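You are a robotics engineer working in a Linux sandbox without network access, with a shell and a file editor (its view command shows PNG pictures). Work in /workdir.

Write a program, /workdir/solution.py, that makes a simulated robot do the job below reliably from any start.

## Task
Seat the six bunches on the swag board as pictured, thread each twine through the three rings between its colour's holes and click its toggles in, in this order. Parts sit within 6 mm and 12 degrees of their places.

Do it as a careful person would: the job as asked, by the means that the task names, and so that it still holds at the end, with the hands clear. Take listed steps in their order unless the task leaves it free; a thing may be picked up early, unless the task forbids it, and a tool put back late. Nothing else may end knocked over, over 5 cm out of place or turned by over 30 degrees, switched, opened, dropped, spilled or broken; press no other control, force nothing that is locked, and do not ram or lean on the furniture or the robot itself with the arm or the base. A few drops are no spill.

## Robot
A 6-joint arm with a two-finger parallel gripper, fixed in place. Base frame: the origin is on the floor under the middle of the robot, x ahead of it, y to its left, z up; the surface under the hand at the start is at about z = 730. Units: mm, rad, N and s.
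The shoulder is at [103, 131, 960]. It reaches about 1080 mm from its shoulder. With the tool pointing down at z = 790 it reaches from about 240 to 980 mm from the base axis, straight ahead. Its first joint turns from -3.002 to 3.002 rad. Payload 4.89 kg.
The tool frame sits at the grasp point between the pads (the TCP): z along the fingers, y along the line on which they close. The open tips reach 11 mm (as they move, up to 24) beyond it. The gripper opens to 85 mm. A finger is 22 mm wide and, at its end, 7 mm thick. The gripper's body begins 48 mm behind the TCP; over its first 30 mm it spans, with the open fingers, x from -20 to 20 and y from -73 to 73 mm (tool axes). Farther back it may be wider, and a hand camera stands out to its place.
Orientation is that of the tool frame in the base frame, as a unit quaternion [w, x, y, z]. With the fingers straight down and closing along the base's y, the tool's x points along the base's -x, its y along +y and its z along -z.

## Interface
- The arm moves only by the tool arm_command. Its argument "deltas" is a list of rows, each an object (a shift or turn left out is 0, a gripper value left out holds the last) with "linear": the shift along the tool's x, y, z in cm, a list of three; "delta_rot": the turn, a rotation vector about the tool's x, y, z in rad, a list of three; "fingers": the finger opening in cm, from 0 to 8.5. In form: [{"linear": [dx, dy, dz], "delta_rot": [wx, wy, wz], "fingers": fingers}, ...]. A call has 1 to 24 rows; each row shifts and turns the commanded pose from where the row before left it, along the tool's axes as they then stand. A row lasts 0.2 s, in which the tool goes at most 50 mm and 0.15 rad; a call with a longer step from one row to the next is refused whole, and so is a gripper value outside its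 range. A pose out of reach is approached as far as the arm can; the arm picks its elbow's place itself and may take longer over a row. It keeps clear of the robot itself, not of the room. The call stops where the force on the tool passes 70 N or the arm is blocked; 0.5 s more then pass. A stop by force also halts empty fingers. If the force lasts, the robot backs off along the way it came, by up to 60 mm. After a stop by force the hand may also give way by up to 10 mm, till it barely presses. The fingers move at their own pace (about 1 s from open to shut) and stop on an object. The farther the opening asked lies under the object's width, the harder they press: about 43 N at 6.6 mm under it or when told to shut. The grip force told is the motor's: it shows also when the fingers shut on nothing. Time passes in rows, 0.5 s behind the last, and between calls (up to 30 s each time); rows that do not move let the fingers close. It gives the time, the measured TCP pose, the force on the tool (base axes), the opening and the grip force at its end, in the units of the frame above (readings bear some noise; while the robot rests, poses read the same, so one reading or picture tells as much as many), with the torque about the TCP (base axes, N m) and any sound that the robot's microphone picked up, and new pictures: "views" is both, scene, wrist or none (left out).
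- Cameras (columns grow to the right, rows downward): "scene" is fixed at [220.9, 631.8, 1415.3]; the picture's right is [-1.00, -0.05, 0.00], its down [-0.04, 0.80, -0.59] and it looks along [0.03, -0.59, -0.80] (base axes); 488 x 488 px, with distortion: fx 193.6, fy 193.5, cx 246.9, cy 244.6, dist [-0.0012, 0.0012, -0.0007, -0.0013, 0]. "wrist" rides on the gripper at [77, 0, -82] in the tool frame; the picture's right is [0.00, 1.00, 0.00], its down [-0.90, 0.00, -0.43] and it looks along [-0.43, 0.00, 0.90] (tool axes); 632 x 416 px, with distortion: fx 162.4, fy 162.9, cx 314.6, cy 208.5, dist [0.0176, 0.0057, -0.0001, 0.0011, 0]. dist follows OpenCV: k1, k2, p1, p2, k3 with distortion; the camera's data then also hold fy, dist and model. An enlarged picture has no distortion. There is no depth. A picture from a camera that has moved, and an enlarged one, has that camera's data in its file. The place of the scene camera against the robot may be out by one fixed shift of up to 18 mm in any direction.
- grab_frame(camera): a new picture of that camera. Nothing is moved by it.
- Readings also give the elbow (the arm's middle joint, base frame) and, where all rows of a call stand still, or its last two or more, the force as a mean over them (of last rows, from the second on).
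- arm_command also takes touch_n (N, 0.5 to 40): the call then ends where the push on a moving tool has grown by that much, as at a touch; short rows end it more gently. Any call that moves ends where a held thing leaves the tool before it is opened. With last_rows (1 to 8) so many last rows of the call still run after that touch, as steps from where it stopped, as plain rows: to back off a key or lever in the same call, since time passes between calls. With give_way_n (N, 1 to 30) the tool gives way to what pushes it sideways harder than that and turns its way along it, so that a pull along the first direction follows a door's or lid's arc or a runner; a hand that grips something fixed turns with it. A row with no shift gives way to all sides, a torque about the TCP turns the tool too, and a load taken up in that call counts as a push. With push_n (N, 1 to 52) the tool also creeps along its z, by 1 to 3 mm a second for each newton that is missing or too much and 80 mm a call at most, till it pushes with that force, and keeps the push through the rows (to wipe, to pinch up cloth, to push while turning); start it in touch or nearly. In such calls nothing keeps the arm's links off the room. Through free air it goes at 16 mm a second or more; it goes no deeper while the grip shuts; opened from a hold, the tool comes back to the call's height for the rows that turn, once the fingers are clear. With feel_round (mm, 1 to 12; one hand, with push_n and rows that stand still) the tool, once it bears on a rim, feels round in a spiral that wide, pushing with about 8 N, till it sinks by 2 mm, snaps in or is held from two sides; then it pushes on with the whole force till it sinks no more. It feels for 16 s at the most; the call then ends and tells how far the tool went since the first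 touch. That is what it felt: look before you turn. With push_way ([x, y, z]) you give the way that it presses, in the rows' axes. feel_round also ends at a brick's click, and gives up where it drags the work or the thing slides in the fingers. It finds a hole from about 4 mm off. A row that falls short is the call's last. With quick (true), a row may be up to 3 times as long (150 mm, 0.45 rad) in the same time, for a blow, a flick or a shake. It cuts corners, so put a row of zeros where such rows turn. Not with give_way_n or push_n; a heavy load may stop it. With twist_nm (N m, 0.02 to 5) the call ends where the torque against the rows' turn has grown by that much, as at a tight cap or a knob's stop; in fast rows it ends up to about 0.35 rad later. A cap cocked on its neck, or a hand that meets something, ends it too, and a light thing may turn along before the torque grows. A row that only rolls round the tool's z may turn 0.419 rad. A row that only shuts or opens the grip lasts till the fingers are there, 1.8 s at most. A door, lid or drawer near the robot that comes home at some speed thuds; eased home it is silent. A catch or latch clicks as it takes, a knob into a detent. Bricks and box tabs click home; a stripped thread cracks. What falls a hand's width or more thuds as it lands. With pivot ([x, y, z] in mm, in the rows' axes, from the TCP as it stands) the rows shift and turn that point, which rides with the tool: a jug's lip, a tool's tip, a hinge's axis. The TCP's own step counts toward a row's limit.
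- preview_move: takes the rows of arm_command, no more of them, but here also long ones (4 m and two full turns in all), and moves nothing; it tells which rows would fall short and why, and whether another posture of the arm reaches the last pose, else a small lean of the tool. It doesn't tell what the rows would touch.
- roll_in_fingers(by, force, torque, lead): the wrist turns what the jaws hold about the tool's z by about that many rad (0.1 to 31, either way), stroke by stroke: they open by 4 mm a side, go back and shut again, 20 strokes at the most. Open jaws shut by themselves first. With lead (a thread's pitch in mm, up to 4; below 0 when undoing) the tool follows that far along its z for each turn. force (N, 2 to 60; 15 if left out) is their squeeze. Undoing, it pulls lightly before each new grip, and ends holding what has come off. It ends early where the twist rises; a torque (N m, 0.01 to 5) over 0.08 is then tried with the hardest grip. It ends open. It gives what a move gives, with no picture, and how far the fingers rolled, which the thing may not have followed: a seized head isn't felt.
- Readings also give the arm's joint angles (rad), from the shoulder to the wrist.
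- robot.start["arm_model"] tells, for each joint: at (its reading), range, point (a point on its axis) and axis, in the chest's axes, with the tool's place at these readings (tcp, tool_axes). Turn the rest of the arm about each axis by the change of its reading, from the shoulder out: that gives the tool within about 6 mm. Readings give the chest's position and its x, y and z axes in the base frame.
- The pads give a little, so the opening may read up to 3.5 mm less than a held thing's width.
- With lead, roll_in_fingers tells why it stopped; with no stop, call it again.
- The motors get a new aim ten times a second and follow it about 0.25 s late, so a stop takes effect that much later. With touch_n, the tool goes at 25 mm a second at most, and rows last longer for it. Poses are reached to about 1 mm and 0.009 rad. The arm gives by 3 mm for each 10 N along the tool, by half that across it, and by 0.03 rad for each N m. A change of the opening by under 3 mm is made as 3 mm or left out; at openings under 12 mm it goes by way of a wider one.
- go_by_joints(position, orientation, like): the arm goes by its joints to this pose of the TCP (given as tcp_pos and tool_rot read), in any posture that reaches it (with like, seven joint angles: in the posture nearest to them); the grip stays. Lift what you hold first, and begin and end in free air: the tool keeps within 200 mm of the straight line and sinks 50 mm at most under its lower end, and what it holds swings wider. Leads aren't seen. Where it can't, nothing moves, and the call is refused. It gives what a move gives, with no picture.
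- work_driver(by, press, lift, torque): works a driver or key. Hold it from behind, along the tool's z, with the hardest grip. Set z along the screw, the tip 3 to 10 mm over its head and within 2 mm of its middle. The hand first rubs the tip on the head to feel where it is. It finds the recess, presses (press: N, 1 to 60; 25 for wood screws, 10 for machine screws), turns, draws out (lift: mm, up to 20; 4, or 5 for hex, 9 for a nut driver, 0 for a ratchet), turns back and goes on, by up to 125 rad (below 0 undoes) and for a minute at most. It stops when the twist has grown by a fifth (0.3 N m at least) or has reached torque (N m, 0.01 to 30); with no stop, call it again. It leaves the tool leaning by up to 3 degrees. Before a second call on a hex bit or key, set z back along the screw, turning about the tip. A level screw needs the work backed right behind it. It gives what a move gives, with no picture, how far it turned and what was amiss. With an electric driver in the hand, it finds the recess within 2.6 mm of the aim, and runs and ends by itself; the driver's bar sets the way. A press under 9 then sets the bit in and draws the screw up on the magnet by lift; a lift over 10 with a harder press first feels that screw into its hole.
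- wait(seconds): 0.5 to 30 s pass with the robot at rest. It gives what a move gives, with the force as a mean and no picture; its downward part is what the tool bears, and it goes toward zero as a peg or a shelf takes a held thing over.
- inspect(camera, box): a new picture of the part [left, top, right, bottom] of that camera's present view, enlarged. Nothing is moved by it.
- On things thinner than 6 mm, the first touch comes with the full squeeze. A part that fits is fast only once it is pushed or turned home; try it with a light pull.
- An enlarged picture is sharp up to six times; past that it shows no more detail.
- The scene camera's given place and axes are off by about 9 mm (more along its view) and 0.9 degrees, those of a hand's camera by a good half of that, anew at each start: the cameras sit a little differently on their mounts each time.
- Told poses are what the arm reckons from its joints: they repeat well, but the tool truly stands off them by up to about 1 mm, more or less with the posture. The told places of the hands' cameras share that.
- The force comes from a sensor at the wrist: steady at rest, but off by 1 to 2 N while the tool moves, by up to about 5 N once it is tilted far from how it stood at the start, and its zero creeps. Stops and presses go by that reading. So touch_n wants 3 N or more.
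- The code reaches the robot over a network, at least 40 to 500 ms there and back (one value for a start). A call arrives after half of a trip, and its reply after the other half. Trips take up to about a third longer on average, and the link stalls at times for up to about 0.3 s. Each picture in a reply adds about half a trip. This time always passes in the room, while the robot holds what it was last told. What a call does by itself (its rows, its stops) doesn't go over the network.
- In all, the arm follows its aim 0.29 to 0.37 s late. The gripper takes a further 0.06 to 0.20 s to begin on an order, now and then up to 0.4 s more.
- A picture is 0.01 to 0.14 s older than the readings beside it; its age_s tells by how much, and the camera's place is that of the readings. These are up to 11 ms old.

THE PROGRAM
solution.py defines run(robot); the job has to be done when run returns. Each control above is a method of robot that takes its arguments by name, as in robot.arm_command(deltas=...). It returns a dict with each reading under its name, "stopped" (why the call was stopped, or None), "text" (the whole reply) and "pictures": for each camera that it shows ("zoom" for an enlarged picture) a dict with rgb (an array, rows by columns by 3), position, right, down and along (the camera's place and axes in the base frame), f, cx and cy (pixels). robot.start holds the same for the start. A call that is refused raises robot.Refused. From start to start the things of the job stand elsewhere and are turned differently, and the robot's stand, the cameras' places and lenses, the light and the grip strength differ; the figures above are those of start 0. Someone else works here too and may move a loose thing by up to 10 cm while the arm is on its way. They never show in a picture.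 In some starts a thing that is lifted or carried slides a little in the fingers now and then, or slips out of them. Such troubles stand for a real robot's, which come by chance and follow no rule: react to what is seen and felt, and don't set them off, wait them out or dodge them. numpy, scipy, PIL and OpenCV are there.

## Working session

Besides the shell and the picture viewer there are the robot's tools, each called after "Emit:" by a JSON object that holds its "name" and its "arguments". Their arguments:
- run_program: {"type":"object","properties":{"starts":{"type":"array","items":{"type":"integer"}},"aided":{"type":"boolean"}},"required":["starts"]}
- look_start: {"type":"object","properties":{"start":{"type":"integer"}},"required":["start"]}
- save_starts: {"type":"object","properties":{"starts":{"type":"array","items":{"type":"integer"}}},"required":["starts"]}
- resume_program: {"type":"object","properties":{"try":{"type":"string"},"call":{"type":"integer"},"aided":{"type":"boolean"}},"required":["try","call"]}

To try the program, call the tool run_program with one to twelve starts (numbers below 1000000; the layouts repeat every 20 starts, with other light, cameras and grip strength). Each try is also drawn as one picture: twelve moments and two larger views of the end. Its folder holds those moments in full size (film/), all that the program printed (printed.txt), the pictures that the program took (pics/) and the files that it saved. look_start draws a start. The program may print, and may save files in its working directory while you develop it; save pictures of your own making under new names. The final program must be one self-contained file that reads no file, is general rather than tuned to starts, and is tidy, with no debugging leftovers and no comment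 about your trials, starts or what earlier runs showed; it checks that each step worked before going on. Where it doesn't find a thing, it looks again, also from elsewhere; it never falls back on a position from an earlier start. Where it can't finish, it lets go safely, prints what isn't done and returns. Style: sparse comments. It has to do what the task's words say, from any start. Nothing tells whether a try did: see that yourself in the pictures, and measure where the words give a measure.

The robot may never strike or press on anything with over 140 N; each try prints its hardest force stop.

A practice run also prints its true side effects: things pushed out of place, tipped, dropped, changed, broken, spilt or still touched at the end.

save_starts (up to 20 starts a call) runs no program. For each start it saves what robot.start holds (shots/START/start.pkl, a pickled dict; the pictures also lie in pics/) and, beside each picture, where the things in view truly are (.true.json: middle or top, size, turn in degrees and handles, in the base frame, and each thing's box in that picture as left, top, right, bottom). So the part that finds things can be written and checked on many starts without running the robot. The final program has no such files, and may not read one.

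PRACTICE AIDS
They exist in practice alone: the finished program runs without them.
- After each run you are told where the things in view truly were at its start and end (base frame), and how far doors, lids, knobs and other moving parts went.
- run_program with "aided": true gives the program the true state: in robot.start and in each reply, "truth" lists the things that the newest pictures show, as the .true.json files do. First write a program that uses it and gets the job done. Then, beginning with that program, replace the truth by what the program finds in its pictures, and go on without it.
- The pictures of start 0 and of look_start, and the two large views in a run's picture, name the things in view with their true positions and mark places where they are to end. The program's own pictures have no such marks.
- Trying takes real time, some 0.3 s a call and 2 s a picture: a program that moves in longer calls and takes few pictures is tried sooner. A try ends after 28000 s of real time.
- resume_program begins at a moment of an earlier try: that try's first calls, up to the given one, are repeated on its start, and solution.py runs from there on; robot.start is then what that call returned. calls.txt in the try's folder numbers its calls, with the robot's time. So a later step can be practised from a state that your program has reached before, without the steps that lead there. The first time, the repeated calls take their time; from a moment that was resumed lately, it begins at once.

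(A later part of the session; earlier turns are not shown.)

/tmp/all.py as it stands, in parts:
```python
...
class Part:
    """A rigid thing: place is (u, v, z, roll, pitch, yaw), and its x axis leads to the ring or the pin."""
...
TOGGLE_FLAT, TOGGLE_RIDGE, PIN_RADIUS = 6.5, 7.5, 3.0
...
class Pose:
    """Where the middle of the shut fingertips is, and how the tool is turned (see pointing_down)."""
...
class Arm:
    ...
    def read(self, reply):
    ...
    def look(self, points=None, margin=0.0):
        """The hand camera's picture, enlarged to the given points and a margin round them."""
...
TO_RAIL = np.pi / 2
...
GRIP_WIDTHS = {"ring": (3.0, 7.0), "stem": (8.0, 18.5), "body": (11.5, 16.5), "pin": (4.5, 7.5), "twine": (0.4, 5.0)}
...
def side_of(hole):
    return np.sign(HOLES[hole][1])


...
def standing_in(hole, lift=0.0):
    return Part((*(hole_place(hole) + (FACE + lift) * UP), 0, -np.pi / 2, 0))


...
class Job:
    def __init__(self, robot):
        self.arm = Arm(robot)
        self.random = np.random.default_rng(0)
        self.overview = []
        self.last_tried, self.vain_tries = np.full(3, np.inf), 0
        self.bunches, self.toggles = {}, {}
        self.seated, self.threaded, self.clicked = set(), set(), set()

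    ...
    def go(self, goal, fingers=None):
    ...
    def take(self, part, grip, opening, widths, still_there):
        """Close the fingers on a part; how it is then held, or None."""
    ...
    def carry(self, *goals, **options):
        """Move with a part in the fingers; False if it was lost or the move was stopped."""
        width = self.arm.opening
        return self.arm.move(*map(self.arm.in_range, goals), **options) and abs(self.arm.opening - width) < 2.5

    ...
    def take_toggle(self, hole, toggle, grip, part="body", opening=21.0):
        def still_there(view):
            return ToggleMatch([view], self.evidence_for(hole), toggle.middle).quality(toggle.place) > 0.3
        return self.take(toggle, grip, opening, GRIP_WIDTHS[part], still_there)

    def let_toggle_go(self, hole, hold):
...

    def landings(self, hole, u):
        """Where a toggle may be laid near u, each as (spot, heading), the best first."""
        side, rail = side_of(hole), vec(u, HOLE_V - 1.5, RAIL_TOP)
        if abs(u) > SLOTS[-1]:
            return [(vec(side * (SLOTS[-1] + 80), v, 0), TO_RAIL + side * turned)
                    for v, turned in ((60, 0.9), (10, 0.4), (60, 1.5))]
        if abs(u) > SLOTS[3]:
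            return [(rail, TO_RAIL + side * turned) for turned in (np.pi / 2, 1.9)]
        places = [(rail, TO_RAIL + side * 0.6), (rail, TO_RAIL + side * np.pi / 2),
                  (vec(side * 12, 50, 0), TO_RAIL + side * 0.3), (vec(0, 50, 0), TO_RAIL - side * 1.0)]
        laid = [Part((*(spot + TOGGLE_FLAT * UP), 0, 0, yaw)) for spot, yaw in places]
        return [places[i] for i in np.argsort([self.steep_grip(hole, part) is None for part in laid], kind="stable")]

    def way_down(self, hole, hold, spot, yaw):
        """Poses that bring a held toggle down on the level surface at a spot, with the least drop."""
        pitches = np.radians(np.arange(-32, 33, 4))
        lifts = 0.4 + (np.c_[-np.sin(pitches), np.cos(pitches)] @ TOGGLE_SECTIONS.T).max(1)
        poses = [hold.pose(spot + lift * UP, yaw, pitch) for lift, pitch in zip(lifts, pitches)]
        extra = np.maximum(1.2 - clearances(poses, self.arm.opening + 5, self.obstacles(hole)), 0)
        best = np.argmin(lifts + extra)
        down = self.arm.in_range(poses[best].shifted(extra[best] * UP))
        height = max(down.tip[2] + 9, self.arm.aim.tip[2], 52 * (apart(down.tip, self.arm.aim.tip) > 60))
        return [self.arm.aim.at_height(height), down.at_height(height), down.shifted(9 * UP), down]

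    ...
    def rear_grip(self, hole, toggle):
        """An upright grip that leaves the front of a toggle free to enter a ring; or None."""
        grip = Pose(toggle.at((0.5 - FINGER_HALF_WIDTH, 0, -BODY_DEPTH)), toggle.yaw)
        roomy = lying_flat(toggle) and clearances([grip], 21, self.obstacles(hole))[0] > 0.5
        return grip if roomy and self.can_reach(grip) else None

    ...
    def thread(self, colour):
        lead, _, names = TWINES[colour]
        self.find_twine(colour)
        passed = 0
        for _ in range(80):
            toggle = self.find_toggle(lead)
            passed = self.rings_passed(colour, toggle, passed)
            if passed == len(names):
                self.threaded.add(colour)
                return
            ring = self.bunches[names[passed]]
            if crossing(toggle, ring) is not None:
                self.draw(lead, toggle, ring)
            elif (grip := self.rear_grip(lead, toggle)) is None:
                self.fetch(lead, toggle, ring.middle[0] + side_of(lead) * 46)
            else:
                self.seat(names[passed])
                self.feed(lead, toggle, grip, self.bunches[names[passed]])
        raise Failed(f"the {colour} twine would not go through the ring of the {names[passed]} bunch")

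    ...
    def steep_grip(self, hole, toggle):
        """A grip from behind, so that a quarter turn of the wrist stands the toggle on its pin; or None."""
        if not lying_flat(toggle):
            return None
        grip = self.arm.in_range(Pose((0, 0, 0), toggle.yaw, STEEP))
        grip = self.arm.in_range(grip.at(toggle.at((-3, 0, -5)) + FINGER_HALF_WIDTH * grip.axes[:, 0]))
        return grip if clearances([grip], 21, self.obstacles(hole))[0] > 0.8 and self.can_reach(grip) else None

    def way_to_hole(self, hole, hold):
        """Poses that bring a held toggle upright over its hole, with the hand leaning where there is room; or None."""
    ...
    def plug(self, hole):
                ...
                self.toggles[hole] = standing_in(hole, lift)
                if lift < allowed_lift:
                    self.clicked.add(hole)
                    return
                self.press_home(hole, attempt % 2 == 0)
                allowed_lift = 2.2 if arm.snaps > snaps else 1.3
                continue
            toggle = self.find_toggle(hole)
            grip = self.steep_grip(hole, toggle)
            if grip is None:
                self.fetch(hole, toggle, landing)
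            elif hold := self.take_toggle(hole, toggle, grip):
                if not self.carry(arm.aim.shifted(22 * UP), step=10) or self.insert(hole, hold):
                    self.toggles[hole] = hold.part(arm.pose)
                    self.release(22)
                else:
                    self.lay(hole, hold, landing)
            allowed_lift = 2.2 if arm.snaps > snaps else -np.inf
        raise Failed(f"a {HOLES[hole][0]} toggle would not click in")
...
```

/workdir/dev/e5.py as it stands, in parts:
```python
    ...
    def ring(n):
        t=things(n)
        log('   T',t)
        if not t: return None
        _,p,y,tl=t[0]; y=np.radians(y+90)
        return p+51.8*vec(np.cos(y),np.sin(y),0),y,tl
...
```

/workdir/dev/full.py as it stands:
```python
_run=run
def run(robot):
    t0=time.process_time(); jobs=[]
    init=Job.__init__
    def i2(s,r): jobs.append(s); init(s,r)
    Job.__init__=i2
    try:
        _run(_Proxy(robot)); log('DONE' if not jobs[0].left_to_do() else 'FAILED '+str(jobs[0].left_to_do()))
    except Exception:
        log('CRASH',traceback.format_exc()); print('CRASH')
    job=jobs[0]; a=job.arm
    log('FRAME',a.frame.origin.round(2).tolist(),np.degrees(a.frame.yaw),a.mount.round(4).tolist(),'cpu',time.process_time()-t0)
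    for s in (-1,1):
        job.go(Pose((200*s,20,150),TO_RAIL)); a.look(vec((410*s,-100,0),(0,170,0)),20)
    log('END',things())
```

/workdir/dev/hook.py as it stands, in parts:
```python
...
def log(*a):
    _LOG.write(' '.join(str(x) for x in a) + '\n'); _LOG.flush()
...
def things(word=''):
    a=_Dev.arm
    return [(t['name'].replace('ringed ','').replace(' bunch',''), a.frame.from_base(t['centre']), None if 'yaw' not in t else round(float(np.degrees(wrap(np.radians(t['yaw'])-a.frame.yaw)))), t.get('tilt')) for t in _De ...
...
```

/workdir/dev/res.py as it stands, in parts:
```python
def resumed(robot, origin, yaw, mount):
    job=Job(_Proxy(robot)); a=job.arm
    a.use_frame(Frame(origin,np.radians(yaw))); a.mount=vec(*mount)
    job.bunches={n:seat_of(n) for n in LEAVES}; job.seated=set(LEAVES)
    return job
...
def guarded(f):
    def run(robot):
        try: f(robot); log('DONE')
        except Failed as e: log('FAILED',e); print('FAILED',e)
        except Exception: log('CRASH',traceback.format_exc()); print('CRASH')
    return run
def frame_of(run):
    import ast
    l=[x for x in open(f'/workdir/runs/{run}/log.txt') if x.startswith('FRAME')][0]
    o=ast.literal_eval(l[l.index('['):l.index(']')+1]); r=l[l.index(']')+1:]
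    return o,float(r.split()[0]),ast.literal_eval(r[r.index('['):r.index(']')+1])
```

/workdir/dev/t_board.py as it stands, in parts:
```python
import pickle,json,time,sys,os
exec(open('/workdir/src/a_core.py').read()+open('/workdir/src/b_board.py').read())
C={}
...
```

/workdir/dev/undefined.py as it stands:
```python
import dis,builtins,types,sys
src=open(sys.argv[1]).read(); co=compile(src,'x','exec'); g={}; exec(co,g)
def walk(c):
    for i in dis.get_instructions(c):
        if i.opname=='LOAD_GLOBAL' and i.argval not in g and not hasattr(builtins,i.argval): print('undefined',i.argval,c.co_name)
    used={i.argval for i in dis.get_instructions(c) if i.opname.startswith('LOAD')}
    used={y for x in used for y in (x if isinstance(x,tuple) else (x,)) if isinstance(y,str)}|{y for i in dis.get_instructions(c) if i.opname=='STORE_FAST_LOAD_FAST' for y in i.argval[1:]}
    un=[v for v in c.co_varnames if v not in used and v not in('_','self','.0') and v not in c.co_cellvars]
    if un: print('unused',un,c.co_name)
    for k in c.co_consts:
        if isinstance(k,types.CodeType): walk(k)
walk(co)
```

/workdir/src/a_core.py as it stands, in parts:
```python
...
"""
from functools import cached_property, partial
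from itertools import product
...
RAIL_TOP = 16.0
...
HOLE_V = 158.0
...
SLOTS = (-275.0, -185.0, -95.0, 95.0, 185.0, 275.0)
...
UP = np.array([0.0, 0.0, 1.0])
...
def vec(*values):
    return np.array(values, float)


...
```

```bash
cd /workdir && for h in 0 3 1 2; do echo "hole $h"; for s in $(seq 0 19); do f=$(ls -d runs/05[45]_start$s)/log.txt; echo "$(printf %2d $s) $(grep "^LAND $h" $f | cut -c8-) $(grep -E '^(AT|CRASH|FAILED)' $f)"; done; done
```

```text
hole 0
 0 gggW | gggW | gggW | -g-  | --gW | g-gW AT [ 508. -261.  741.] 45.0 [60.  0.  0.]
 1 gggW | ---  | gggW | gggW | gggW | g-gW AT [ 580. -403.  742.] 45.0 [60.  0.  0.]
 2 gggW | gggW | gggW | -g-  | ---  | g-gW AT [ 402. -366.  741.] 45.0 [60.  0.  0.]
 3 gggW | gggW | gggW | gggW | gggW | g-gW AT [495. -26. 741.] 90.0 [60.  0.  0.]
 4 gggW | gggW | gggW | gggW | gggW | g-gW AT [ 579. -332.  742.] 45.0 [60.  0.  0.]
 5 gggW | gggW | gggW | gggW | gggW | g-gW AT [ 474. -367.  742.] 45.0 [60.  0.  0.]
 6 gggW | gggW | gggW | gggW | gggW | g-gW AT [ 509. -332.  742.] 45.0 [60.  0.  0.]
 7 gggW | gggW | gggW | gggW | gggW | g-gW AT [ 473. -367.  741.] 45.0 [60.  0.  0.]
 8 gggW | ---  | gggW | gggW | gggW | g-gW AT [ 543. -438.  742.] 45.0 [60.  0.  0.]
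 9 gggW | ---  | gggW | gggW | gggW | g-gW AT [ 579. -402.  742.] 45.0 [60.  0.  0.]
10 gggW | gggW | gggW | gggW | -ggW | g-gW AT [495. 126. 741.] 90.0 [60.  0.  0.]
11 gggW | gggW | gggW | -g-  | ---  | g-gW AT [ 401. -366.  741.] 45.0 [60.  0.  0.]
12 gggW | gggW | gggW | gggW | gggW | g-gW AT [ 544. -367.  742.] 45.0 [60.  0.  0.]
13 gggW | gggW | gggW | -g-  | ---  | g-gW AT [ 438. -332.  741.] 45.0 [60.  0.  0.]
14 gggW | gggW | gggW | gggW | gggW | g-gW AT [ 437. -402.  741.] 45.0 [60.  0.  0.]
15 gggW | ---  | gggW | gggW | gggW | g-gW AT [ 579. -401.  741.] 45.0 [60.  0.  0.]
16 gggW | gggW | gggW | gggW | gggW | g-gW AT [ 543. -296.  741.] 45.0 [60.  0.  0.]
17 gggW | gggW | gggW | gggW | gggW | g-gW AT [ 508. -331.  741.] 45.0 [60.  0.  0.]
18 gggW | gggW | gggW | gggW | gggW | g-gW AT [ 508. -332.  741.] 45.0 [60.  0.  0.]
19 gggW | gggW | gggW | -g-  | ---  | g-gW AT [ 472. -296.  741.] 45.0 [60.  0.  0.]
hole 3
 0 gggW | g-gW | gggW | gggW | gggW | -ggW AT [ 508. -261.  741.] 45.0 [60.  0.  0.]
 1 ---  | ---  | -ggW | gggW | gggW | ---  AT [ 580. -403.  742.] 45.0 [60.  0.  0.]
 2 gggW | gggW | gggW | gggW | gggW | -ggW AT [ 402. -366.  741.] 45.0 [60.  0.  0.]
 3 gggW | gggW | gggW | gggW | gggW | -ggW AT [495. -26. 741.] 90.0 [60.  0.  0.]
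 4 ---  | ---  | -ggW | gggW | gggW | --gW AT [ 579. -332.  742.] 45.0 [60.  0.  0.]
 5 gggW | gggW | gggW | gggW | gggW | -ggW AT [ 474. -367.  742.] 45.0 [60.  0.  0.]
 6 gggW | g--  | gggW | gggW | gggW | -ggW AT [ 509. -332.  742.] 45.0 [60.  0.  0.]
 7 gggW | gggW | gggW | gggW | gggW | -ggW AT [ 473. -367.  741.] 45.0 [60.  0.  0.]
 8 -g-  | ---  | gggW | gggW | gggW | --gW AT [ 543. -438.  742.] 45.0 [60.  0.  0.]
 9 ---  | ---  | -ggW | gggW | gggW | ---  AT [ 579. -402.  742.] 45.0 [60.  0.  0.]
10 gggW | gggW | gggW | gggW | gggW | -ggW AT [495. 126. 741.] 90.0 [60.  0.  0.]
11 gggW | gggW | gggW | gggW | gggW | -ggW AT [ 401. -366.  741.] 45.0 [60.  0.  0.]
12 -g-  | ---  | gggW | gggW | gggW | -ggW AT [ 544. -367.  742.] 45.0 [60.  0.  0.]
13 gggW | gggW | gggW | gggW | gggW | -ggW AT [ 438. -332.  741.] 45.0 [60.  0.  0.]
14 gggW | gggW | gggW | gggW | gggW | -ggW AT [ 437. -402.  741.] 45.0 [60.  0.  0.]
15 ---  | ---  | -ggW | gggW | gggW | ---  AT [ 579. -401.  741.] 45.0 [60.  0.  0.]
16 -g-  | ---  | gggW | gggW | gggW | -ggW AT [ 543. -296.  741.] 45.0 [60.  0.  0.]
17 gggW | g--  | gggW | gggW | gggW | -ggW AT [ 508. -331.  741.] 45.0 [60.  0.  0.]
18 gggW | g--  | gggW | gggW | gggW | -ggW AT [ 508. -332.  741.] 45.0 [60.  0.  0.]
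19 gggW | gggW | gggW | gggW | gggW | -ggW AT [ 472. -296.  741.] 45.0 [60.  0.  0.]
hole 1
 0 g-gW | -ggW | -g-  | -ggW | g--  AT [ 508. -261.  741.] 45.0 [60.  0.  0.]
 1 g-gW | -ggW | -g-  | -ggW | gggW AT [ 580. -403.  742.] 45.0 [60.  0.  0.]
 2 g-gW | -ggW | -g-  | -ggW | ---  AT [ 402. -366.  741.] 45.0 [60.  0.  0.]
 3 g-gW | -ggW | -g-  | -ggW | ---  AT [495. -26. 741.] 90.0 [60.  0.  0.]
 4 g-gW | -ggW | -g-  | -ggW | gggW AT [ 579. -332.  742.] 45.0 [60.  0.  0.]
 5 g-gW | -ggW | -g-  | -ggW | ---  AT [ 474. -367.  742.] 45.0 [60.  0.  0.]
 6 g-gW | -ggW | -g-  | -ggW | g--  AT [ 509. -332.  742.] 45.0 [60.  0.  0.]
 7 g-gW | -ggW | -g-  | -ggW | ---  AT [ 473. -367.  741.] 45.0 [60.  0.  0.]
 8 g-gW | -ggW | -g-  | -ggW | gggW AT [ 543. -438.  742.] 45.0 [60.  0.  0.]
 9 g-gW | -ggW | -g-  | -ggW | gggW AT [ 579. -402.  742.] 45.0 [60.  0.  0.]
10 g-gW | -ggW | -g-  | -ggW | ---  AT [495. 126. 741.] 90.0 [60.  0.  0.]
11 g-gW | -ggW | -g-  | -ggW | ---  AT [ 401. -366.  741.] 45.0 [60.  0.  0.]
12 g-gW | -ggW | -g-  | -ggW | g-gW AT [ 544. -367.  742.] 45.0 [60.  0.  0.]
13 g-gW | -ggW | -g-  | -ggW | ---  AT [ 438. -332.  741.] 45.0 [60.  0.  0.]
14 g-gW | -ggW | -g-  | -ggW | ---  AT [ 437. -402.  741.] 45.0 [60.  0.  0.]
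15 g-gW | -ggW | -g-  | -ggW | gggW AT [ 579. -401.  741.] 45.0 [60.  0.  0.]
16 g-gW | -ggW | -g-  | -ggW | g-gW AT [ 543. -296.  741.] 45.0 [60.  0.  0.]
17 g-gW | -ggW | -g-  | -ggW | g--  AT [ 508. -331.  741.] 45.0 [60.  0.  0.]
18 g-gW | -ggW | -g-  | -ggW | g--  AT [ 508. -332.  741.] 45.0 [60.  0.  0.]
19 g-gW | -ggW | -g-  | -ggW | ---  AT [ 472. -296.  741.] 45.0 [60.  0.  0.]
hole 2
 0 -ggW | g-gW | g--  | g-gW | g-gW AT [ 508. -261.  741.] 45.0 [60.  0.  0.]
 1 -ggW | g-gW | g--  | g-gW | gggW AT [ 580. -403.  742.] 45.0 [60.  0.  0.]
 2 -ggW | g-gW | g--  | g-gW | ---  AT [ 402. -366.  741.] 45.0 [60.  0.  0.]
 3 -ggW | g-gW | g--  | g-gW | ---  AT [495. -26. 741.] 90.0 [60.  0.  0.]
 4 -ggW | g-gW | g--  | g-gW | gggW AT [ 579. -332.  742.] 45.0 [60.  0.  0.]
 5 -ggW | g-gW | g--  | g-gW | g--  AT [ 474. -367.  742.] 45.0 [60.  0.  0.]
 6 -ggW | g-gW | g--  | g-gW | g--  AT [ 509. -332.  742.] 45.0 [60.  0.  0.]
 7 -ggW | g-gW | g--  | g-gW | g--  AT [ 473. -367.  741.] 45.0 [60.  0.  0.]
 8 -ggW | g-gW | g--  | g-gW | gggW AT [ 543. -438.  742.] 45.0 [60.  0.  0.]
 9 -ggW | g-gW | g--  | g-gW | gggW AT [ 579. -402.  742.] 45.0 [60.  0.  0.]
10 -ggW | g-gW | g--  | g-gW | g--  AT [495. 126. 741.] 90.0 [60.  0.  0.]
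11 -ggW | g-gW | g--  | g-gW | ---  AT [ 401. -366.  741.] 45.0 [60.  0.  0.]
12 -ggW | g-gW | g--  | g-gW | gggW AT [ 544. -367.  742.] 45.0 [60.  0.  0.]
13 -ggW | g-gW | g--  | g-gW | ---  AT [ 438. -332.  741.] 45.0 [60.  0.  0.]
14 -ggW | g-gW | g--  | g-gW | ---  AT [ 437. -402.  741.] 45.0 [60.  0.  0.]
15 -ggW | g-gW | g--  | g-gW | gggW AT [ 579. -401.  741.] 45.0 [60.  0.  0.]
16 -ggW | g-gW | g--  | g-gW | gggW AT [ 543. -296.  741.] 45.0 [60.  0.  0.]
17 -ggW | g-gW | g--  | g-gW | g--  AT [ 508. -331.  741.] 45.0 [60.  0.  0.]
18 -ggW | g-gW | g--  | g-gW | g--  AT [ 508. -332.  741.] 45.0 [60.  0.  0.]
19 -ggW | g-gW | g--  | g-gW | ---  AT [ 472. -296.  741.] 45.0 [60.  0.  0.]
```

```bash
cd /workdir && python3 - <<'EOF'
p='src/h_job.py'
s=open(p).read()
a=s.index("    def landings(self, hole, u):")
b=s.index("    def way_down(self")
s=s[:a]+'''    def landings(self, hole, u):
        """Where a toggle may be laid near u, each as (spot, heading), the best first; the best ones take turns."""
        side, rail = side_of(hole), vec(u, HOLE_V - 1.5, RAIL_TOP)
        between_rings = SLOTS[3] < abs(u) < SLOTS[-1]
        if between_rings:
            places = [(rail, np.pi / 2), (rail, 1.9)]
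        elif abs(u) > SLOTS[-1]:
            places = [(vec(side * (SLOTS[-1] + 80), v, 0), turned)
                      for v, turned in ((60, 0.9), (40, 2.3), (60, 1.5), (20, 3.0))]
        else:
            places = [(rail, 0.6), (rail, np.pi / 2), (vec(0, 50, 0), -1.0)]
        good, poor = [], []
        for spot, turned in places:
            laid = Part((*(spot + TOGGLE_FLAT * UP), 0, 0, TO_RAIL + side * turned))
            (good if between_rings or self.steep_grip(hole, laid) else poor).append((spot, laid.yaw))
        gap = (hole, np.searchsorted(SLOTS, u))
        first = self.layings[gap] // 2 % max(len(good), 1)
        self.layings[gap] += 1
        return good[first:] + good[:first] + poor

'''+s[b:]
s=s.replace('''        self.last_tried, self.vain_tries = np.full(3, np.inf), 0
''','''        self.last_tried, self.vain_tries = np.full(3, np.inf), 0
        self.missed_grips, self.layings = 0, Counter()
''')
s=s.replace('''        return self.take(toggle, grip, opening, GRIP_WIDTHS[part], still_there)
''','''        hold = self.take(toggle, grip, opening, GRIP_WIDTHS[part], still_there)
        self.missed_grips = 0 if hold else self.missed_grips + 1
        return hold
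''')
s=s.replace('''            elif (grip := self.rear_grip(lead, toggle)) is None:
''','''            elif self.missed_grips > 1 or (grip := self.rear_grip(lead, toggle)) is None:
''')
s=s.replace('''            grip = self.steep_grip(hole, toggle)
            if grip is None:
''','''            if self.missed_grips > 1 or (grip := self.steep_grip(hole, toggle)) is None:
''')
open(p,'w').write(s)
p='src/a_core.py'
s=open(p).read()
s=s.replace("from functools import","from collections import Counter\nfrom functools import")
open(p,'w').write(s)
EOF
diff -r src src_bak_052; cat src/[a-h]_*.py > /tmp/all.py; python3 dev/undefined.py /tmp/all.py; awk 'length>120' /tmp/all.py
cat > dev/e14.py <<'EOF'
def _go(robot):
    job=resumed(robot,*frame_of('053_start124')); a=job.arm
    job.toggles={0:standing_in(0),1:standing_in(1),2:Part((53,157,22.5,0,0,2.3)),3:Part((353,60,6.5,0,0,2.4))}
    job.plug(3); job.plug(2)
    job.go(Pose((200,20,150),TO_RAIL)); a.look(vec((410,-100,0),(0,170,0)),20)
    log('END',things())
run=guarded(_go)
EOF
dev/mk e14; sed -n 585,600p runs/052_start124/calls.txt | tr '\n' ';'
```

```text
diff -r src/a_core.py src_bak_052/a_core.py
6d5
< from collections import Counter
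diff -r src/h_job.py src_bak_052/h_job.py
58d57
<         self.missed_grips, self.layings = 0, Counter()
304,306c303
<         hold = self.take(toggle, grip, opening, GRIP_WIDTHS[part], still_there)
<         self.missed_grips = 0 if hold else self.missed_grips + 1
<         return hold
---
>         return self.take(toggle, grip, opening, GRIP_WIDTHS[part], still_there)
324c321
<         """Where a toggle may be laid near u, each as (spot, heading), the best first; the best ones take turns."""
---
>         """Where a toggle may be laid near u, each as (spot, heading), the best first."""
326,341c323,331
<         between_rings = SLOTS[3] < abs(u) < SLOTS[-1]
<         if between_rings:
<             places = [(rail, np.pi / 2), (rail, 1.9)]
<         elif abs(u) > SLOTS[-1]:
<             places = [(vec(side * (SLOTS[-1] + 80), v, 0), turned)
<                       for v, turned in ((60, 0.9), (40, 2.3), (60, 1.5), (20, 3.0))]
<         else:
<             places = [(rail, 0.6), (rail, np.pi / 2), (vec(0, 50, 0), -1.0)]
<         good, poor = [], []
<         for spot, turned in places:
<             laid = Part((*(spot + TOGGLE_FLAT * UP), 0, 0, TO_RAIL + side * turned))
<             (good if between_rings or self.steep_grip(hole, laid) else poor).append((spot, laid.yaw))
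<         gap = (hole, np.searchsorted(SLOTS, u))
<         first = self.layings[gap] // 2 % max(len(good), 1)
<         self.layings[gap] += 1
<         return good[first:] + good[:first] + poor
---
>         if abs(u) > SLOTS[-1]:
>             return [(vec(side * (SLOTS[-1] + 80), v, 0), TO_RAIL + side * turned)
>                     for v, turned in ((60, 0.9), (10, 0.4), (60, 1.5))]
>         if abs(u) > SLOTS[3]:
>             return [(rail, TO_RAIL + side * turned) for turned in (np.pi / 2, 1.9)]
>         places = [(rail, TO_RAIL + side * 0.6), (rail, TO_RAIL + side * np.pi / 2),
>                   (vec(side * 12, 50, 0), TO_RAIL + side * 0.3), (vec(0, 50, 0), TO_RAIL - side * 1.0)]
>         laid = [Part((*(spot + TOGGLE_FLAT * UP), 0, 0, yaw)) for spot, yaw in places]
>         return [places[i] for i in np.argsort([self.steep_grip(hole, part) is None for part in laid], kind="stable")]
552c542
<             elif self.missed_grips > 1 or (grip := self.rear_grip(lead, toggle)) is None:
---
>             elif (grip := self.rear_grip(lead, toggle)) is None:
653c643,644
<             if self.missed_grips > 1 or (grip := self.steep_grip(hole, toggle)) is None:
---
>             grip = self.steep_grip(hole, toggle)
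>             if grip is None:
585 936.2 s arm_command;586 936.4 s inspect;587 938.2 s arm_command;588 938.4 s inspect;589 939.7 s preview_move;590 941.6 s preview_move;591 943.4 s arm_command;592 943.6 s inspect;593 946.6 s arm_command;594 948.2 s arm_command;595 950.2 s arm_command;596 950.5 s preview_move;597 952.9 s arm_command;598 954.4 s arm_command;599 955.6 s arm_command;600 957.4 s arm_command;
```

Emit:
{"name": "resume_program", "arguments": {"try": "052_start124", "call": 588, "aided": true}}

```text
start 124: the program ran to its end; ended at 1040 s after 65 calls; force stops 0; side effects: none; picture: runs/056_start124/film.png
truly, at the start (base frame, mm): ringed willow bunch middle [610.0, -437.0, 759.0], turned 45.0 degrees; ringed bud bunch middle [759.0, -288.0, 759.0], turned 45.0 degrees; ringed berry bunch middle [462.0, -585.0, 759.0], turned 45.0 degrees; ringed fern bunch middle [833.0, -214.0, 759.0], turned 45.0 degrees; ringed heather bunch middle [536.0, -511.0, 759.0], turned 45.0 degrees; ringed eucalyptus bunch middle [684.0, -362.0, 759.0], turned 45.0 degrees; red twine middle [322.0, -590.0, 743.0]; red toggle middle [404.0, -704.0, 747.0], turned 45.0 degrees; red toggle middle [435.0, -673.0, 747.0], turned 45.0 degrees; blue twine middle [838.0, -74.0, 743.0]; blue toggle middle [951.0, -156.0, 747.0], turned 45.0 degrees; blue toggle middle [920.0, -187.0, 747.0], turned 45.0 degrees; swag board middle [580.0, -332.0, 743.0], turned 45.0 degrees
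truly, at the end (base frame, mm): ringed willow bunch middle [332.0, -473.0, 759.0], turned 45.0 degrees; ringed bud bunch middle [396.0, -410.0, 759.0], turned 44.0 degrees; ringed berry bunch middle [459.0, -346.0, 759.0], turned 45.0 degrees; ringed fern bunch middle [593.0, -212.0, 759.0], turned 45.0 degrees; ringed heather bunch middle [657.0, -149.0, 759.0], turned 45.0 degrees; ringed eucalyptus bunch middle [720.0, -84.0, 759.0], turned 45.0 degrees; red twine middle [329.0, -400.0, 755.0]; red toggle middle [224.0, -464.0, 767.0], turned -161.0 degrees; red toggle middle [447.0, -240.0, 767.0], turned 170.0 degrees; blue twine middle [646.0, -84.0, 756.0]; blue toggle middle [711.0, 24.0, 767.0], turned -76.0 degrees; blue toggle middle [487.0, -200.0, 767.0], turned -106.0 degrees; swag board middle [580.0, -332.0, 743.0], turned 45.0 degrees
```

```bash
cd /workdir && dev/lg 056_start124 | dev/f 170
```

```text
>> #0 plug 3
<< #4 mt = [362.5 60.5 6.5] r0 p0.0 y165.3 s0.91 | blue e [0.7 0.5 0.7] -105 90
>> #5 fetch 3 [362.5 60.5 6.5] r0 p0.0 y165.3 s0.91 321.00
<< #6 best_grip = [Pose([370.2 58.5 2.5],[165.3 0. 0. ]), body, 20.00]
<< #10 take = Hold([ 8.4 -0. -3.5],0)
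>> #11 lay 3 Hold([ 8.4 -0. -3.5],0) 321.00
<< #24 mt = [355.3 40.4 6.5] r0 p0.0 y-138.5 s0.96 | blue e [0.9 1. 0.7] -48 90
<< #29 take = Hold([-5.8 -0. -0.5],52)
>> #30 insert 3 Hold([-5.8 -0. -0.5],52)
#34 move [345. 162. 11.] [ 90. -38. -0.] err [-0.2 -0.5 20.7] F [ 1.5 -1.8 2.7] o 14.8 STOP row 10: touch 989.8
 SOUND ['heard: snap']
#35 move [344.8 161.5 9.7] [ 90. -38. -0.] err [ 0.3 -0.4 17. ] F [ 1.1 -1.8 3.7] o 14.8 STOP row 13: touch 993.1
<< #41 lift_in_hole = -0.43
>> #41 plug 2
<< #45 mt = [ 54. 159.1 22.5] r0 p0.0 y130.7 s0.96 | blue e [-0.2 0.2 0.7] -139 90
<< #50 take = Hold([-5. 0. -0.6],52)
>> #51 insert 2 Hold([-5. 0. -0.6],52)
#54 move [ 24.4 157.9 11.6] [180. -38. -0.] err [-0.3 -0.6 19.8] F [ 0.1 -1.1 0.7] o 14.8 STOP row 10: touch 1023.7
 SOUND ['heard: snap']
#55 move [ 24.2 157.3 9.4] [180. -38. 0.] err [ 0.4 0. 16.8] F [ 0.4 -1.1 2.3] o 14.8 STOP row 11: touch 1026.7
<< #61 lift_in_hole = -0.73
END [('willow', ([-274.7, 74.1, 17.8]), 0, 0), ('bud', ([-184.9, 73.4, 17.8]), -1, 0), ('berry', ([-95.1, 74.1, 17.8]), 0, 0), ('fern', ([94.4, 74. , 17.8]), 0, 0), ('hea
DONE
```

```bash
cd /workdir && cat > dev/inj2.py <<'EOF'
class _Inj: rng=None; fails={}; miss={}
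def _rng(a):
    if _Inj.rng is None: _Inj.rng=np.random.default_rng(int(a.robot.start['pictures']['wrist']['rgb'].sum())+int(open('/workdir/dev/seed').read()))
    return _Inj.rng
_insert=Job.insert
def _insert2(s,hole,hold):
    r=_rng(s.arm); _Inj.fails.setdefault(hole,int(r.choice([1,1,3,5])))
    if _Inj.fails[hole]>0:
        _Inj.fails[hole]-=1; way=s.way_to_hole(hole,hold); log('FORCED insert fail',hole,way is not None)
        if way is not None and r.random()<0.6:
            if not s.carry(*way,step=22) and s.arm.opening<11: return True
        return False
    return _insert(s,hole,hold)
Job.insert=_insert2
_feed=Job.feed
def _feed2(s,hole,toggle,grip,ring):
    r=_rng(s.arm); k=(hole,round(ring.middle[0]/45)); _Inj.miss.setdefault(k,int(r.choice([0,0,1,3] if abs(ring.middle[0])>200 else [0,0,0,1])))
    if _Inj.miss[k]>0:
        _Inj.miss[k]-=1; s.missed_grips=2; log('FORCED miss',k); return
    return _feed(s,hole,toggle,grip,ring)
Job.feed=_feed2
EOF
cat dev/full.py >> dev/inj2.py; dev/mk inj2
```

```text
(no output)
```

Emit:
{"name": "run_program", "arguments": {"starts": [201,204,208,209,212,215,216,200,202,203], "aided": true}}

```text
start 201: the program ran to its end; ended at 1653 s after 913 calls; force stops 0; side effects: none; picture: runs/057_start201/film.png
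truly, at the start (base frame, mm): ringed willow bunch middle [610.0, -508.0, 759.0], turned 45.0 degrees; ringed bud bunch middle [759.0, -359.0, 759.0], turned 45.0 degrees; ringed berry bunch middle [462.0, -656.0, 759.0], turned 45.0 degrees; ringed fern bunch middle [833.0, -285.0, 759.0], turned 45.0 degrees; ringed heather bunch middle [536.0, -582.0, 759.0], turned 45.0 degrees; ringed eucalyptus bunch middle [684.0, -433.0, 759.0], turned 45.0 degrees; red twine middle [322.0, -661.0, 743.0]; red toggle middle [404.0, -775.0, 747.0], turned 45.0 degrees; red toggle middle [435.0, -744.0, 747.0], turned 45.0 degrees; blue twine middle [838.0, -145.0, 743.0]; blue toggle middle [951.0, -227.0, 747.0], turned 45.0 degrees; blue toggle middle [920.0, -258.0, 747.0], turned 45.0 degrees
truly, at the end (base frame, mm): ringed willow bunch middle [332.0, -545.0, 759.0], turned 44.0 degrees; ringed bud bunch middle [395.0, -480.0, 759.0], turned 45.0 degrees; ringed berry bunch middle [460.0, -416.0, 759.0], turned 45.0 degrees; ringed fern bunch middle [593.0, -281.0, 759.0], turned 45.0 degrees; ringed heather bunch middle [658.0, -219.0, 759.0], turned 45.0 degrees; ringed eucalyptus bunch middle [721.0, -155.0, 759.0], turned 46.0 degrees; red twine middle [332.0, -468.0, 757.0]; red toggle middle [223.0, -535.0, 767.0], turned -136.0 degrees; red toggle middle [448.0, -310.0, 767.0], turned 50.0 degrees; blue twine middle [646.0, -152.0, 755.0]; blue toggle middle [711.0, -47.0, 767.0], turned -134.0 degrees; blue toggle middle [487.0, -271.0, 767.0], turned -81.0 degrees; swag board middle [580.0, -403.0, 743.0], turned 45.0 degrees; swag leaflet middle [948.0, -596.0, 863.0], turned -129.0 degrees
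Done: six bunches seated, two twines threaded, four toggles in.

start 204: the program ran to its end; ended at 1377 s after 860 calls; force stops 0; side effects: none; picture: runs/057_start204/film.png
truly, at the start (base frame, mm): ringed willow bunch middle [610.0, -437.0, 759.0], turned 45.0 degrees; ringed bud bunch middle [759.0, -288.0, 759.0], turned 45.0 degrees; ringed berry bunch middle [462.0, -585.0, 759.0], turned 45.0 degrees; ringed fern bunch middle [833.0, -214.0, 759.0], turned 45.0 degrees; ringed heather bunch middle [536.0, -511.0, 759.0], turned 45.0 degrees; ringed eucalyptus bunch middle [684.0, -362.0, 759.0], turned 45.0 degrees; red twine middle [322.0, -590.0, 743.0]; red toggle middle [404.0, -704.0, 747.0], turned 45.0 degrees; red toggle middle [435.0, -673.0, 747.0], turned 45.0 degrees; blue twine middle [838.0, -74.0, 743.0]; blue toggle middle [951.0, -156.0, 747.0], turned 45.0 degrees; blue toggle middle [920.0, -187.0, 747.0], turned 45.0 degrees; swag board middle [580.0, -332.0, 743.0], turned 45.0 degrees
truly, at the end (base frame, mm): ringed willow bunch middle [334.0, -474.0, 759.0], turned 45.0 degrees; ringed bud bunch middle [396.0, -408.0, 759.0], turned 45.0 degrees; ringed berry bunch middle [460.0, -345.0, 759.0], turned 45.0 degrees; ringed fern bunch middle [594.0, -212.0, 759.0], turned 45.0 degrees; ringed heather bunch middle [658.0, -147.0, 759.0], turned 45.0 degrees; ringed eucalyptus bunch middle [721.0, -84.0, 759.0], turned 46.0 degrees; red twine middle [334.0, -396.0, 756.0]; red toggle middle [448.0, -240.0, 767.0], turned -130.0 degrees; blue twine middle [645.0, -85.0, 757.0]; blue toggle middle [711.0, 24.0, 767.0], turned -134.0 degrees; blue toggle middle [487.0, -200.0, 767.0], turned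 -20.0 degrees; swag board middle [580.0, -332.0, 743.0], turned 45.0 degrees
Done: six bunches seated, two twines threaded, four toggles in.

start 208: the program ran to its end; ended at 1611 s after 943 calls; force stops 1, the hardest at 70 N; side effects: none; picture: runs/057_start208/film.png
truly, at the start (base frame, mm): ringed willow bunch middle [575.0, -543.0, 759.0], turned 45.0 degrees; ringed bud bunch middle [723.0, -394.0, 759.0], turned 45.0 degrees; ringed berry bunch middle [426.0, -691.0, 759.0], turned 45.0 degrees; ringed fern bunch middle [816.0, -317.0, 759.0], turned 51.0 degrees; ringed heather bunch middle [501.0, -617.0, 759.0], turned 45.0 degrees; ringed eucalyptus bunch middle [649.0, -468.0, 759.0], turned 45.0 degrees; red twine middle [287.0, -696.0, 743.0]; red toggle middle [369.0, -810.0, 747.0], turned 45.0 degrees; red toggle middle [400.0, -779.0, 747.0], turned 45.0 degrees; blue twine middle [803.0, -180.0, 743.0]; blue toggle middle [916.0, -262.0, 747.0], turned 45.0 degrees; blue toggle middle [885.0, -293.0, 747.0], turned 45.0 degrees
truly, at the end (base frame, mm): ringed willow bunch middle [297.0, -580.0, 759.0], turned 44.0 degrees; ringed bud bunch middle [361.0, -516.0, 759.0], turned 44.0 degrees; ringed berry bunch middle [424.0, -452.0, 759.0], turned 45.0 degrees; ringed fern bunch middle [558.0, -318.0, 759.0], turned 45.0 degrees; ringed heather bunch middle [621.0, -254.0, 759.0], turned 45.0 degrees; ringed eucalyptus bunch middle [685.0, -191.0, 759.0], turned 45.0 degrees; red twine middle [299.0, -506.0, 756.0]; red toggle middle [188.0, -570.0, 767.0], turned -165.0 degrees; red toggle middle [412.0, -346.0, 767.0], turned -163.0 degrees; blue twine middle [579.0, -219.0, 753.0]; blue toggle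 middle [676.0, -82.0, 767.0], turned -135.0 degrees; blue toggle middle [452.0, -306.0, 767.0], turned 92.0 degrees; swag board middle [545.0, -438.0, 743.0], turned 45.0 degrees; swag leaflet middle [880.0, -641.0, 863.0], turned -119.0 degrees
Done: six bunches seated, two twines threaded, four toggles in.

start 209: the program ran to its end; ended at 1675 s after 964 calls; force stops 0; side effects: none; picture: runs/057_start209/film.png
truly, at the start (base frame, mm): ringed willow bunch middle [610.0, -508.0, 759.0], turned 45.0 degrees; ringed bud bunch middle [759.0, -359.0, 759.0], turned 45.0 degrees; ringed berry bunch middle [462.0, -656.0, 759.0], turned 45.0 degrees; ringed fern bunch middle [833.0, -285.0, 759.0], turned 45.0 degrees; ringed heather bunch middle [536.0, -582.0, 759.0], turned 45.0 degrees; ringed eucalyptus bunch middle [684.0, -433.0, 759.0], turned 45.0 degrees; red twine middle [322.0, -661.0, 743.0]; red toggle middle [404.0, -775.0, 747.0], turned 45.0 degrees; red toggle middle [435.0, -744.0, 747.0], turned 45.0 degrees; blue twine middle [838.0, -145.0, 743.0]; blue toggle middle [951.0, -227.0, 747.0], turned 45.0 degrees; blue toggle middle [920.0, -258.0, 747.0], turned 45.0 degrees; swag board middle [580.0, -403.0, 743.0], turned 45.0 degrees
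truly, at the end (base frame, mm): ringed willow bunch middle [331.0, -543.0, 759.0], turned 44.0 degrees; ringed bud bunch middle [396.0, -479.0, 759.0], turned 45.0 degrees; ringed berry bunch middle [459.0, -416.0, 759.0], turned 45.0 degrees; ringed fern bunch middle [594.0, -283.0, 759.0], turned 45.0 degrees; ringed heather bunch middle [658.0, -219.0, 759.0], turned 45.0 degrees; ringed eucalyptus bunch middle [722.0, -156.0, 759.0], turned 45.0 degrees; red twine middle [329.0, -469.0, 755.0]; red toggle middle [223.0, -535.0, 767.0], turned -135.0 degrees; red toggle middle [448.0, -310.0, 767.0], turned 171.0 degrees; blue twine middle [645.0, -158.0, 756.0]; blue toggle middle [711.0, -47.0, 767.0], turned 165.0 degrees; blue toggle middle [487.0, -271.0, 767.0], turned -141.0 degrees; swag board middle [580.0, -403.0, 743.0], turned 45.0 degrees
Done: six bunches seated, two twines threaded, four toggles in.

start 212: the program ran to its end; ended at 1405 s after 1005 calls; force stops 0; side effects: none; picture: runs/057_start212/film.png
truly, at the start (base frame, mm): ringed willow bunch middle [575.0, -472.0, 759.0], turned 45.0 degrees; ringed bud bunch middle [723.0, -324.0, 759.0], turned 45.0 degrees; ringed berry bunch middle [426.0, -621.0, 759.0], turned 45.0 degrees; ringed fern bunch middle [797.0, -249.0, 759.0], turned 45.0 degrees; ringed heather bunch middle [500.0, -546.0, 759.0], turned 45.0 degrees; ringed eucalyptus bunch middle [649.0, -398.0, 759.0], turned 45.0 degrees; red twine middle [286.0, -626.0, 743.0]; red toggle middle [369.0, -739.0, 747.0], turned 45.0 degrees; red toggle middle [400.0, -708.0, 747.0], turned 45.0 degrees; blue twine middle [802.0, -110.0, 743.0]; blue toggle middle [916.0, -192.0, 747.0],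 turned 45.0 degrees; blue toggle middle [885.0, -223.0, 747.0], turned 45.0 degrees; swag board middle [544.0, -368.0, 743.0], turned 45.0 degrees
truly, at the end (base frame, mm): ringed willow bunch middle [296.0, -509.0, 759.0], turned 45.0 degrees; ringed bud bunch middle [360.0, -446.0, 759.0], turned 45.0 degrees; ringed berry bunch middle [423.0, -381.0, 759.0], turned 44.0 degrees; ringed fern bunch middle [557.0, -247.0, 759.0], turned 45.0 degrees; ringed heather bunch middle [621.0, -184.0, 759.0], turned 45.0 degrees; ringed eucalyptus bunch middle [685.0, -120.0, 759.0], turned 45.0 degrees; red twine middle [321.0, -402.0, 755.0]; red toggle middle [188.0, -499.0, 767.0], turned -130.0 degrees; red toggle middle [412.0, -275.0, 767.0], turned 170.0 degrees; blue twine middle [582.0, -147.0, 754.0]; blue toggle middle [676.0, -11.0, 767.0], turned -135.0 degrees; blue toggle middle [452.0, -236.0, 767.0], turned -149.0 degrees; swag board middle [544.0, -368.0, 743.0], turned 45.0 degrees
Done: six bunches seated, two twines threaded, four toggles in.

start 215: the program ran to its end; ended at 1638 s after 1140 calls; force stops 0; side effects: none; picture: runs/057_start215/film.png
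truly, at the start (base frame, mm): ringed willow bunch middle [610.0, -508.0, 759.0], turned 45.0 degrees; ringed bud bunch middle [759.0, -359.0, 759.0], turned 45.0 degrees; ringed berry bunch middle [462.0, -656.0, 759.0], turned 45.0 degrees; ringed fern bunch middle [833.0, -285.0, 759.0], turned 45.0 degrees; ringed heather bunch middle [536.0, -582.0, 759.0], turned 45.0 degrees; ringed eucalyptus bunch middle [684.0, -433.0, 759.0], turned 45.0 degrees; red twine middle [322.0, -661.0, 743.0]; red toggle middle [404.0, -775.0, 747.0], turned 45.0 degrees; red toggle middle [435.0, -744.0, 747.0], turned 45.0 degrees; blue twine middle [838.0, -145.0, 743.0]; blue toggle middle [951.0, -227.0, 747.0], turned 45.0 degrees; blue toggle middle [920.0, -258.0, 747.0], turned 45.0 degrees; swag board middle [580.0, -403.0, 743.0], turned 45.0 degrees
truly, at the end (base frame, mm): ringed willow bunch middle [331.0, -545.0, 759.0], turned 44.0 degrees; ringed bud bunch middle [395.0, -481.0, 759.0], turned 45.0 degrees; ringed berry bunch middle [458.0, -416.0, 759.0], turned 44.0 degrees; ringed fern bunch middle [592.0, -281.0, 759.0], turned 45.0 degrees; ringed heather bunch middle [656.0, -219.0, 759.0], turned 45.0 degrees; ringed eucalyptus bunch middle [719.0, -154.0, 759.0], turned 45.0 degrees; red twine middle [333.0, -469.0, 756.0]; red toggle middle [223.0, -535.0, 767.0], turned -135.0 degrees; red toggle middle [448.0, -311.0, 767.0], turned 169.0 degrees; blue twine middle [612.0, -175.0, 754.0]; blue toggle middle [711.0, -47.0, 767.0], turned -74.0 degrees; blue toggle middle [487.0, -271.0, 767.0], turned -81.0 degrees; swag board middle [580.0, -403.0, 743.0], turned 45.0 degrees
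Done: six bunches seated, two twines threaded, four toggles in.

start 216: the program ran to its end; ended at 1649 s after 1203 calls; force stops 0; side effects: none; picture: runs/057_start216/film.png
truly, at the start (base frame, mm): ringed willow bunch middle [575.0, -401.0, 759.0], turned 45.0 degrees; ringed bud bunch middle [723.0, -253.0, 759.0], turned 45.0 degrees; ringed berry bunch middle [464.0, -579.0, 759.0], turned -125.0 degrees; ringed fern bunch middle [797.0, -178.0, 759.0], turned 45.0 degrees; ringed heather bunch middle [501.0, -475.0, 759.0], turned 45.0 degrees; ringed eucalyptus bunch middle [649.0, -327.0, 759.0], turned 45.0 degrees; red twine middle [287.0, -555.0, 743.0]; red toggle middle [369.0, -668.0, 747.0], turned 45.0 degrees; red toggle middle [400.0, -637.0, 747.0], turned 45.0 degrees; blue twine middle [802.0, -38.0, 743.0]; blue toggle middle [916.0, -121.0, 747.0], turned 45.0 degrees; swag board middle [545.0, -297.0, 743.0], turned 45.0 degrees
truly, at the end (base frame, mm): ringed willow bunch middle [297.0, -437.0, 759.0], turned 45.0 degrees; ringed bud bunch middle [360.0, -373.0, 759.0], turned 45.0 degrees; ringed berry bunch middle [425.0, -311.0, 759.0], turned 45.0 degrees; ringed fern bunch middle [558.0, -176.0, 759.0], turned 45.0 degrees; ringed heather bunch middle [623.0, -113.0, 759.0], turned 45.0 degrees; ringed eucalyptus bunch middle [686.0, -49.0, 759.0], turned 45.0 degrees; red twine middle [320.0, -334.0, 754.0]; red toggle middle [412.0, -204.0, 767.0], turned -68.0 degrees; blue twine middle [611.0, -51.0, 755.0]; blue toggle middle [676.0, 60.0, 767.0], turned -135.0 degrees; blue toggle middle [452.0, -164.0, 767.0], turned -140.0 degrees; swag board middle [545.0, -297.0, 743.0], turned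 45.0 degrees
Done: six bunches seated, two twines threaded, four toggles in.

start 200: the program ran to its end; ended at 1357 s after 982 calls; force stops 0; side effects: none; picture: runs/057_start200/film.png
truly, at the start (base frame, mm): ringed willow bunch middle [539.0, -366.0, 759.0], turned 45.0 degrees; ringed bud bunch middle [688.0, -218.0, 759.0], turned 45.0 degrees; ringed berry bunch middle [391.0, -515.0, 759.0], turned 45.0 degrees; ringed fern bunch middle [762.0, -143.0, 759.0], turned 45.0 degrees; ringed heather bunch middle [465.0, -440.0, 759.0], turned 45.0 degrees; ringed eucalyptus bunch middle [614.0, -292.0, 759.0], turned 45.0 degrees; red twine middle [251.0, -520.0, 743.0]; red toggle middle [333.0, -633.0, 747.0], turned 45.0 degrees; red toggle middle [364.0, -602.0, 747.0], turned 45.0 degrees; blue twine middle [767.0, -3.0, 743.0]; swag board middle [509.0, -262.0, 743.0], turned 45.0 degrees
truly, at the end (base frame, mm): ringed willow bunch middle [261.0, -404.0, 759.0], turned 45.0 degrees; ringed bud bunch middle [324.0, -340.0, 759.0], turned 45.0 degrees; ringed berry bunch middle [388.0, -276.0, 759.0], turned 45.0 degrees; ringed fern bunch middle [522.0, -141.0, 759.0], turned 45.0 degrees; ringed heather bunch middle [585.0, -77.0, 759.0], turned 45.0 degrees; ringed eucalyptus bunch middle [649.0, -14.0, 759.0], turned 45.0 degrees; red twine middle [261.0, -327.0, 756.0]; red toggle middle [153.0, -393.0, 767.0], turned 152.0 degrees; red toggle middle [377.0, -169.0, 767.0], turned 170.0 degrees; blue twine middle [575.0, -15.0, 756.0]; blue toggle middle [641.0, 95.0, 767.0], turned -134.0 degrees; blue toggle middle [416.0, -129.0, 767.0], turned -45.0 degrees; swag board middle [509.0, -262.0, 743.0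], turned 45.0 degrees; swag leaflet middle [809.0, -485.0, 863.0], turned -146.0 degrees
Done: six bunches seated, two twines threaded, four toggles in.

start 202: the program ran to its end; ended at 1407 s after 929 calls; force stops 0; side effects: none; picture: runs/057_start202/film.png
truly, at the start (base frame, mm): ringed willow bunch middle [433.0, -472.0, 759.0], turned 45.0 degrees; ringed bud bunch middle [582.0, -323.0, 759.0], turned 45.0 degrees; ringed berry bunch middle [285.0, -621.0, 759.0], turned 45.0 degrees; ringed fern bunch middle [656.0, -249.0, 759.0], turned 45.0 degrees; ringed heather bunch middle [359.0, -546.0, 759.0], turned 45.0 degrees; ringed eucalyptus bunch middle [508.0, -398.0, 759.0], turned 45.0 degrees; red twine middle [145.0, -626.0, 743.0]; red toggle middle [228.0, -739.0, 747.0], turned 45.0 degrees; red toggle middle [259.0, -708.0, 747.0], turned 45.0 degrees; blue twine middle [661.0, -109.0, 743.0]; blue toggle middle [775.0, -192.0, 747.0], turned 45.0 degrees; blue toggle middle [744.0, -223.0, 747.0], turned 45.0 degrees; swag board middle [403.0, -368.0, 743.0], turned 45.0 degrees
truly, at the end (base frame, mm): ringed willow bunch middle [155.0, -509.0, 759.0], turned 45.0 degrees; ringed bud bunch middle [219.0, -446.0, 759.0], turned 45.0 degrees; ringed berry bunch middle [282.0, -382.0, 759.0], turned 44.0 degrees; ringed fern bunch middle [415.0, -245.0, 759.0], turned 45.0 degrees; ringed heather bunch middle [479.0, -183.0, 759.0], turned 45.0 degrees; ringed eucalyptus bunch middle [544.0, -120.0, 759.0], turned 45.0 degrees; red twine middle [176.0, -406.0, 753.0]; red toggle middle [47.0, -499.0, 767.0], turned 121.0 degrees; red toggle middle [271.0, -275.0, 767.0], turned -128.0 degrees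; blue twine middle [438.0, -145.0, 754.0]; blue toggle middle [535.0, -11.0, 767.0], turned -134.0 degrees; blue toggle middle [310.0, -235.0, 767.0], turned -140.0 degrees; swag board middle [403.0, -368.0, 743.0], turned 45.0 degrees; swag leaflet middle [736.0, -586.0, 863.0], turned -144.0 degrees
Done: six bunches seated, two twines threaded, four toggles in.

start 203: the program ran to its end; ended at 1613 s after 1018 calls; force stops 0; side effects: none; picture: runs/057_start203/film.png
truly, at the start (base frame, mm): ringed willow bunch middle [590.0, -78.0, 759.0], turned 90.0 degrees; ringed bud bunch middle [590.0, 132.0, 759.0], turned 90.0 degrees; ringed berry bunch middle [590.0, -288.0, 759.0], turned 90.0 degrees; ringed fern bunch middle [590.0, 238.0, 759.0], turned 90.0 degrees; ringed heather bunch middle [590.0, -182.0, 759.0], turned 90.0 degrees; ringed eucalyptus bunch middle [590.0, 28.0, 759.0], turned 90.0 degrees; red twine middle [495.0, -390.0, 743.0]; red toggle middle [633.0, -412.0, 747.0], turned 90.0 degrees; red toggle middle [633.0, -368.0, 747.0], turned 90.0 degrees; blue twine middle [495.0, 340.0, 743.0]; blue toggle middle [633.0, 362.0, 747.0], turned 90.0 degrees; blue toggle middle [633.0, 318.0, 747.0], turned 90.0 degrees; swag board middle [495.0, -25.0, 743.0], turned 90.0 degrees; swag leaflet middle [903.0, 13.0, 863.0], turned -79.0 degrees
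truly, at the end (base frame, mm): ringed willow bunch middle [420.0, -301.0, 759.0], turned 90.0 degrees; ringed bud bunch middle [419.0, -211.0, 759.0], turned 89.0 degrees; ringed berry bunch middle [419.0, -121.0, 759.0], turned 90.0 degrees; ringed fern bunch middle [417.0, 69.0, 759.0], turned 90.0 degrees; ringed heather bunch middle [417.0, 159.0, 759.0], turned 90.0 degrees; ringed eucalyptus bunch middle [418.0, 250.0, 759.0], turned 90.0 degrees; red twine middle [366.0, -251.0, 754.0]; red toggle middle [336.0, -370.0, 767.0], turned -90.0 degrees; red toggle middle [336.0, -53.0, 767.0], turned -143.0 degrees; blue twine middle [359.0, 159.0, 754.0]; blue toggle middle [336.0, 320.0, 767.0], turned -89.0 degrees; blue toggle middle [336.0, 3.0, 767.0], turned -46.0 degrees; swag board middle [495.0, -25.0, 743.0], turned 90.0 degrees
Done: six bunches seated, two twines threaded, four toggles in.
```

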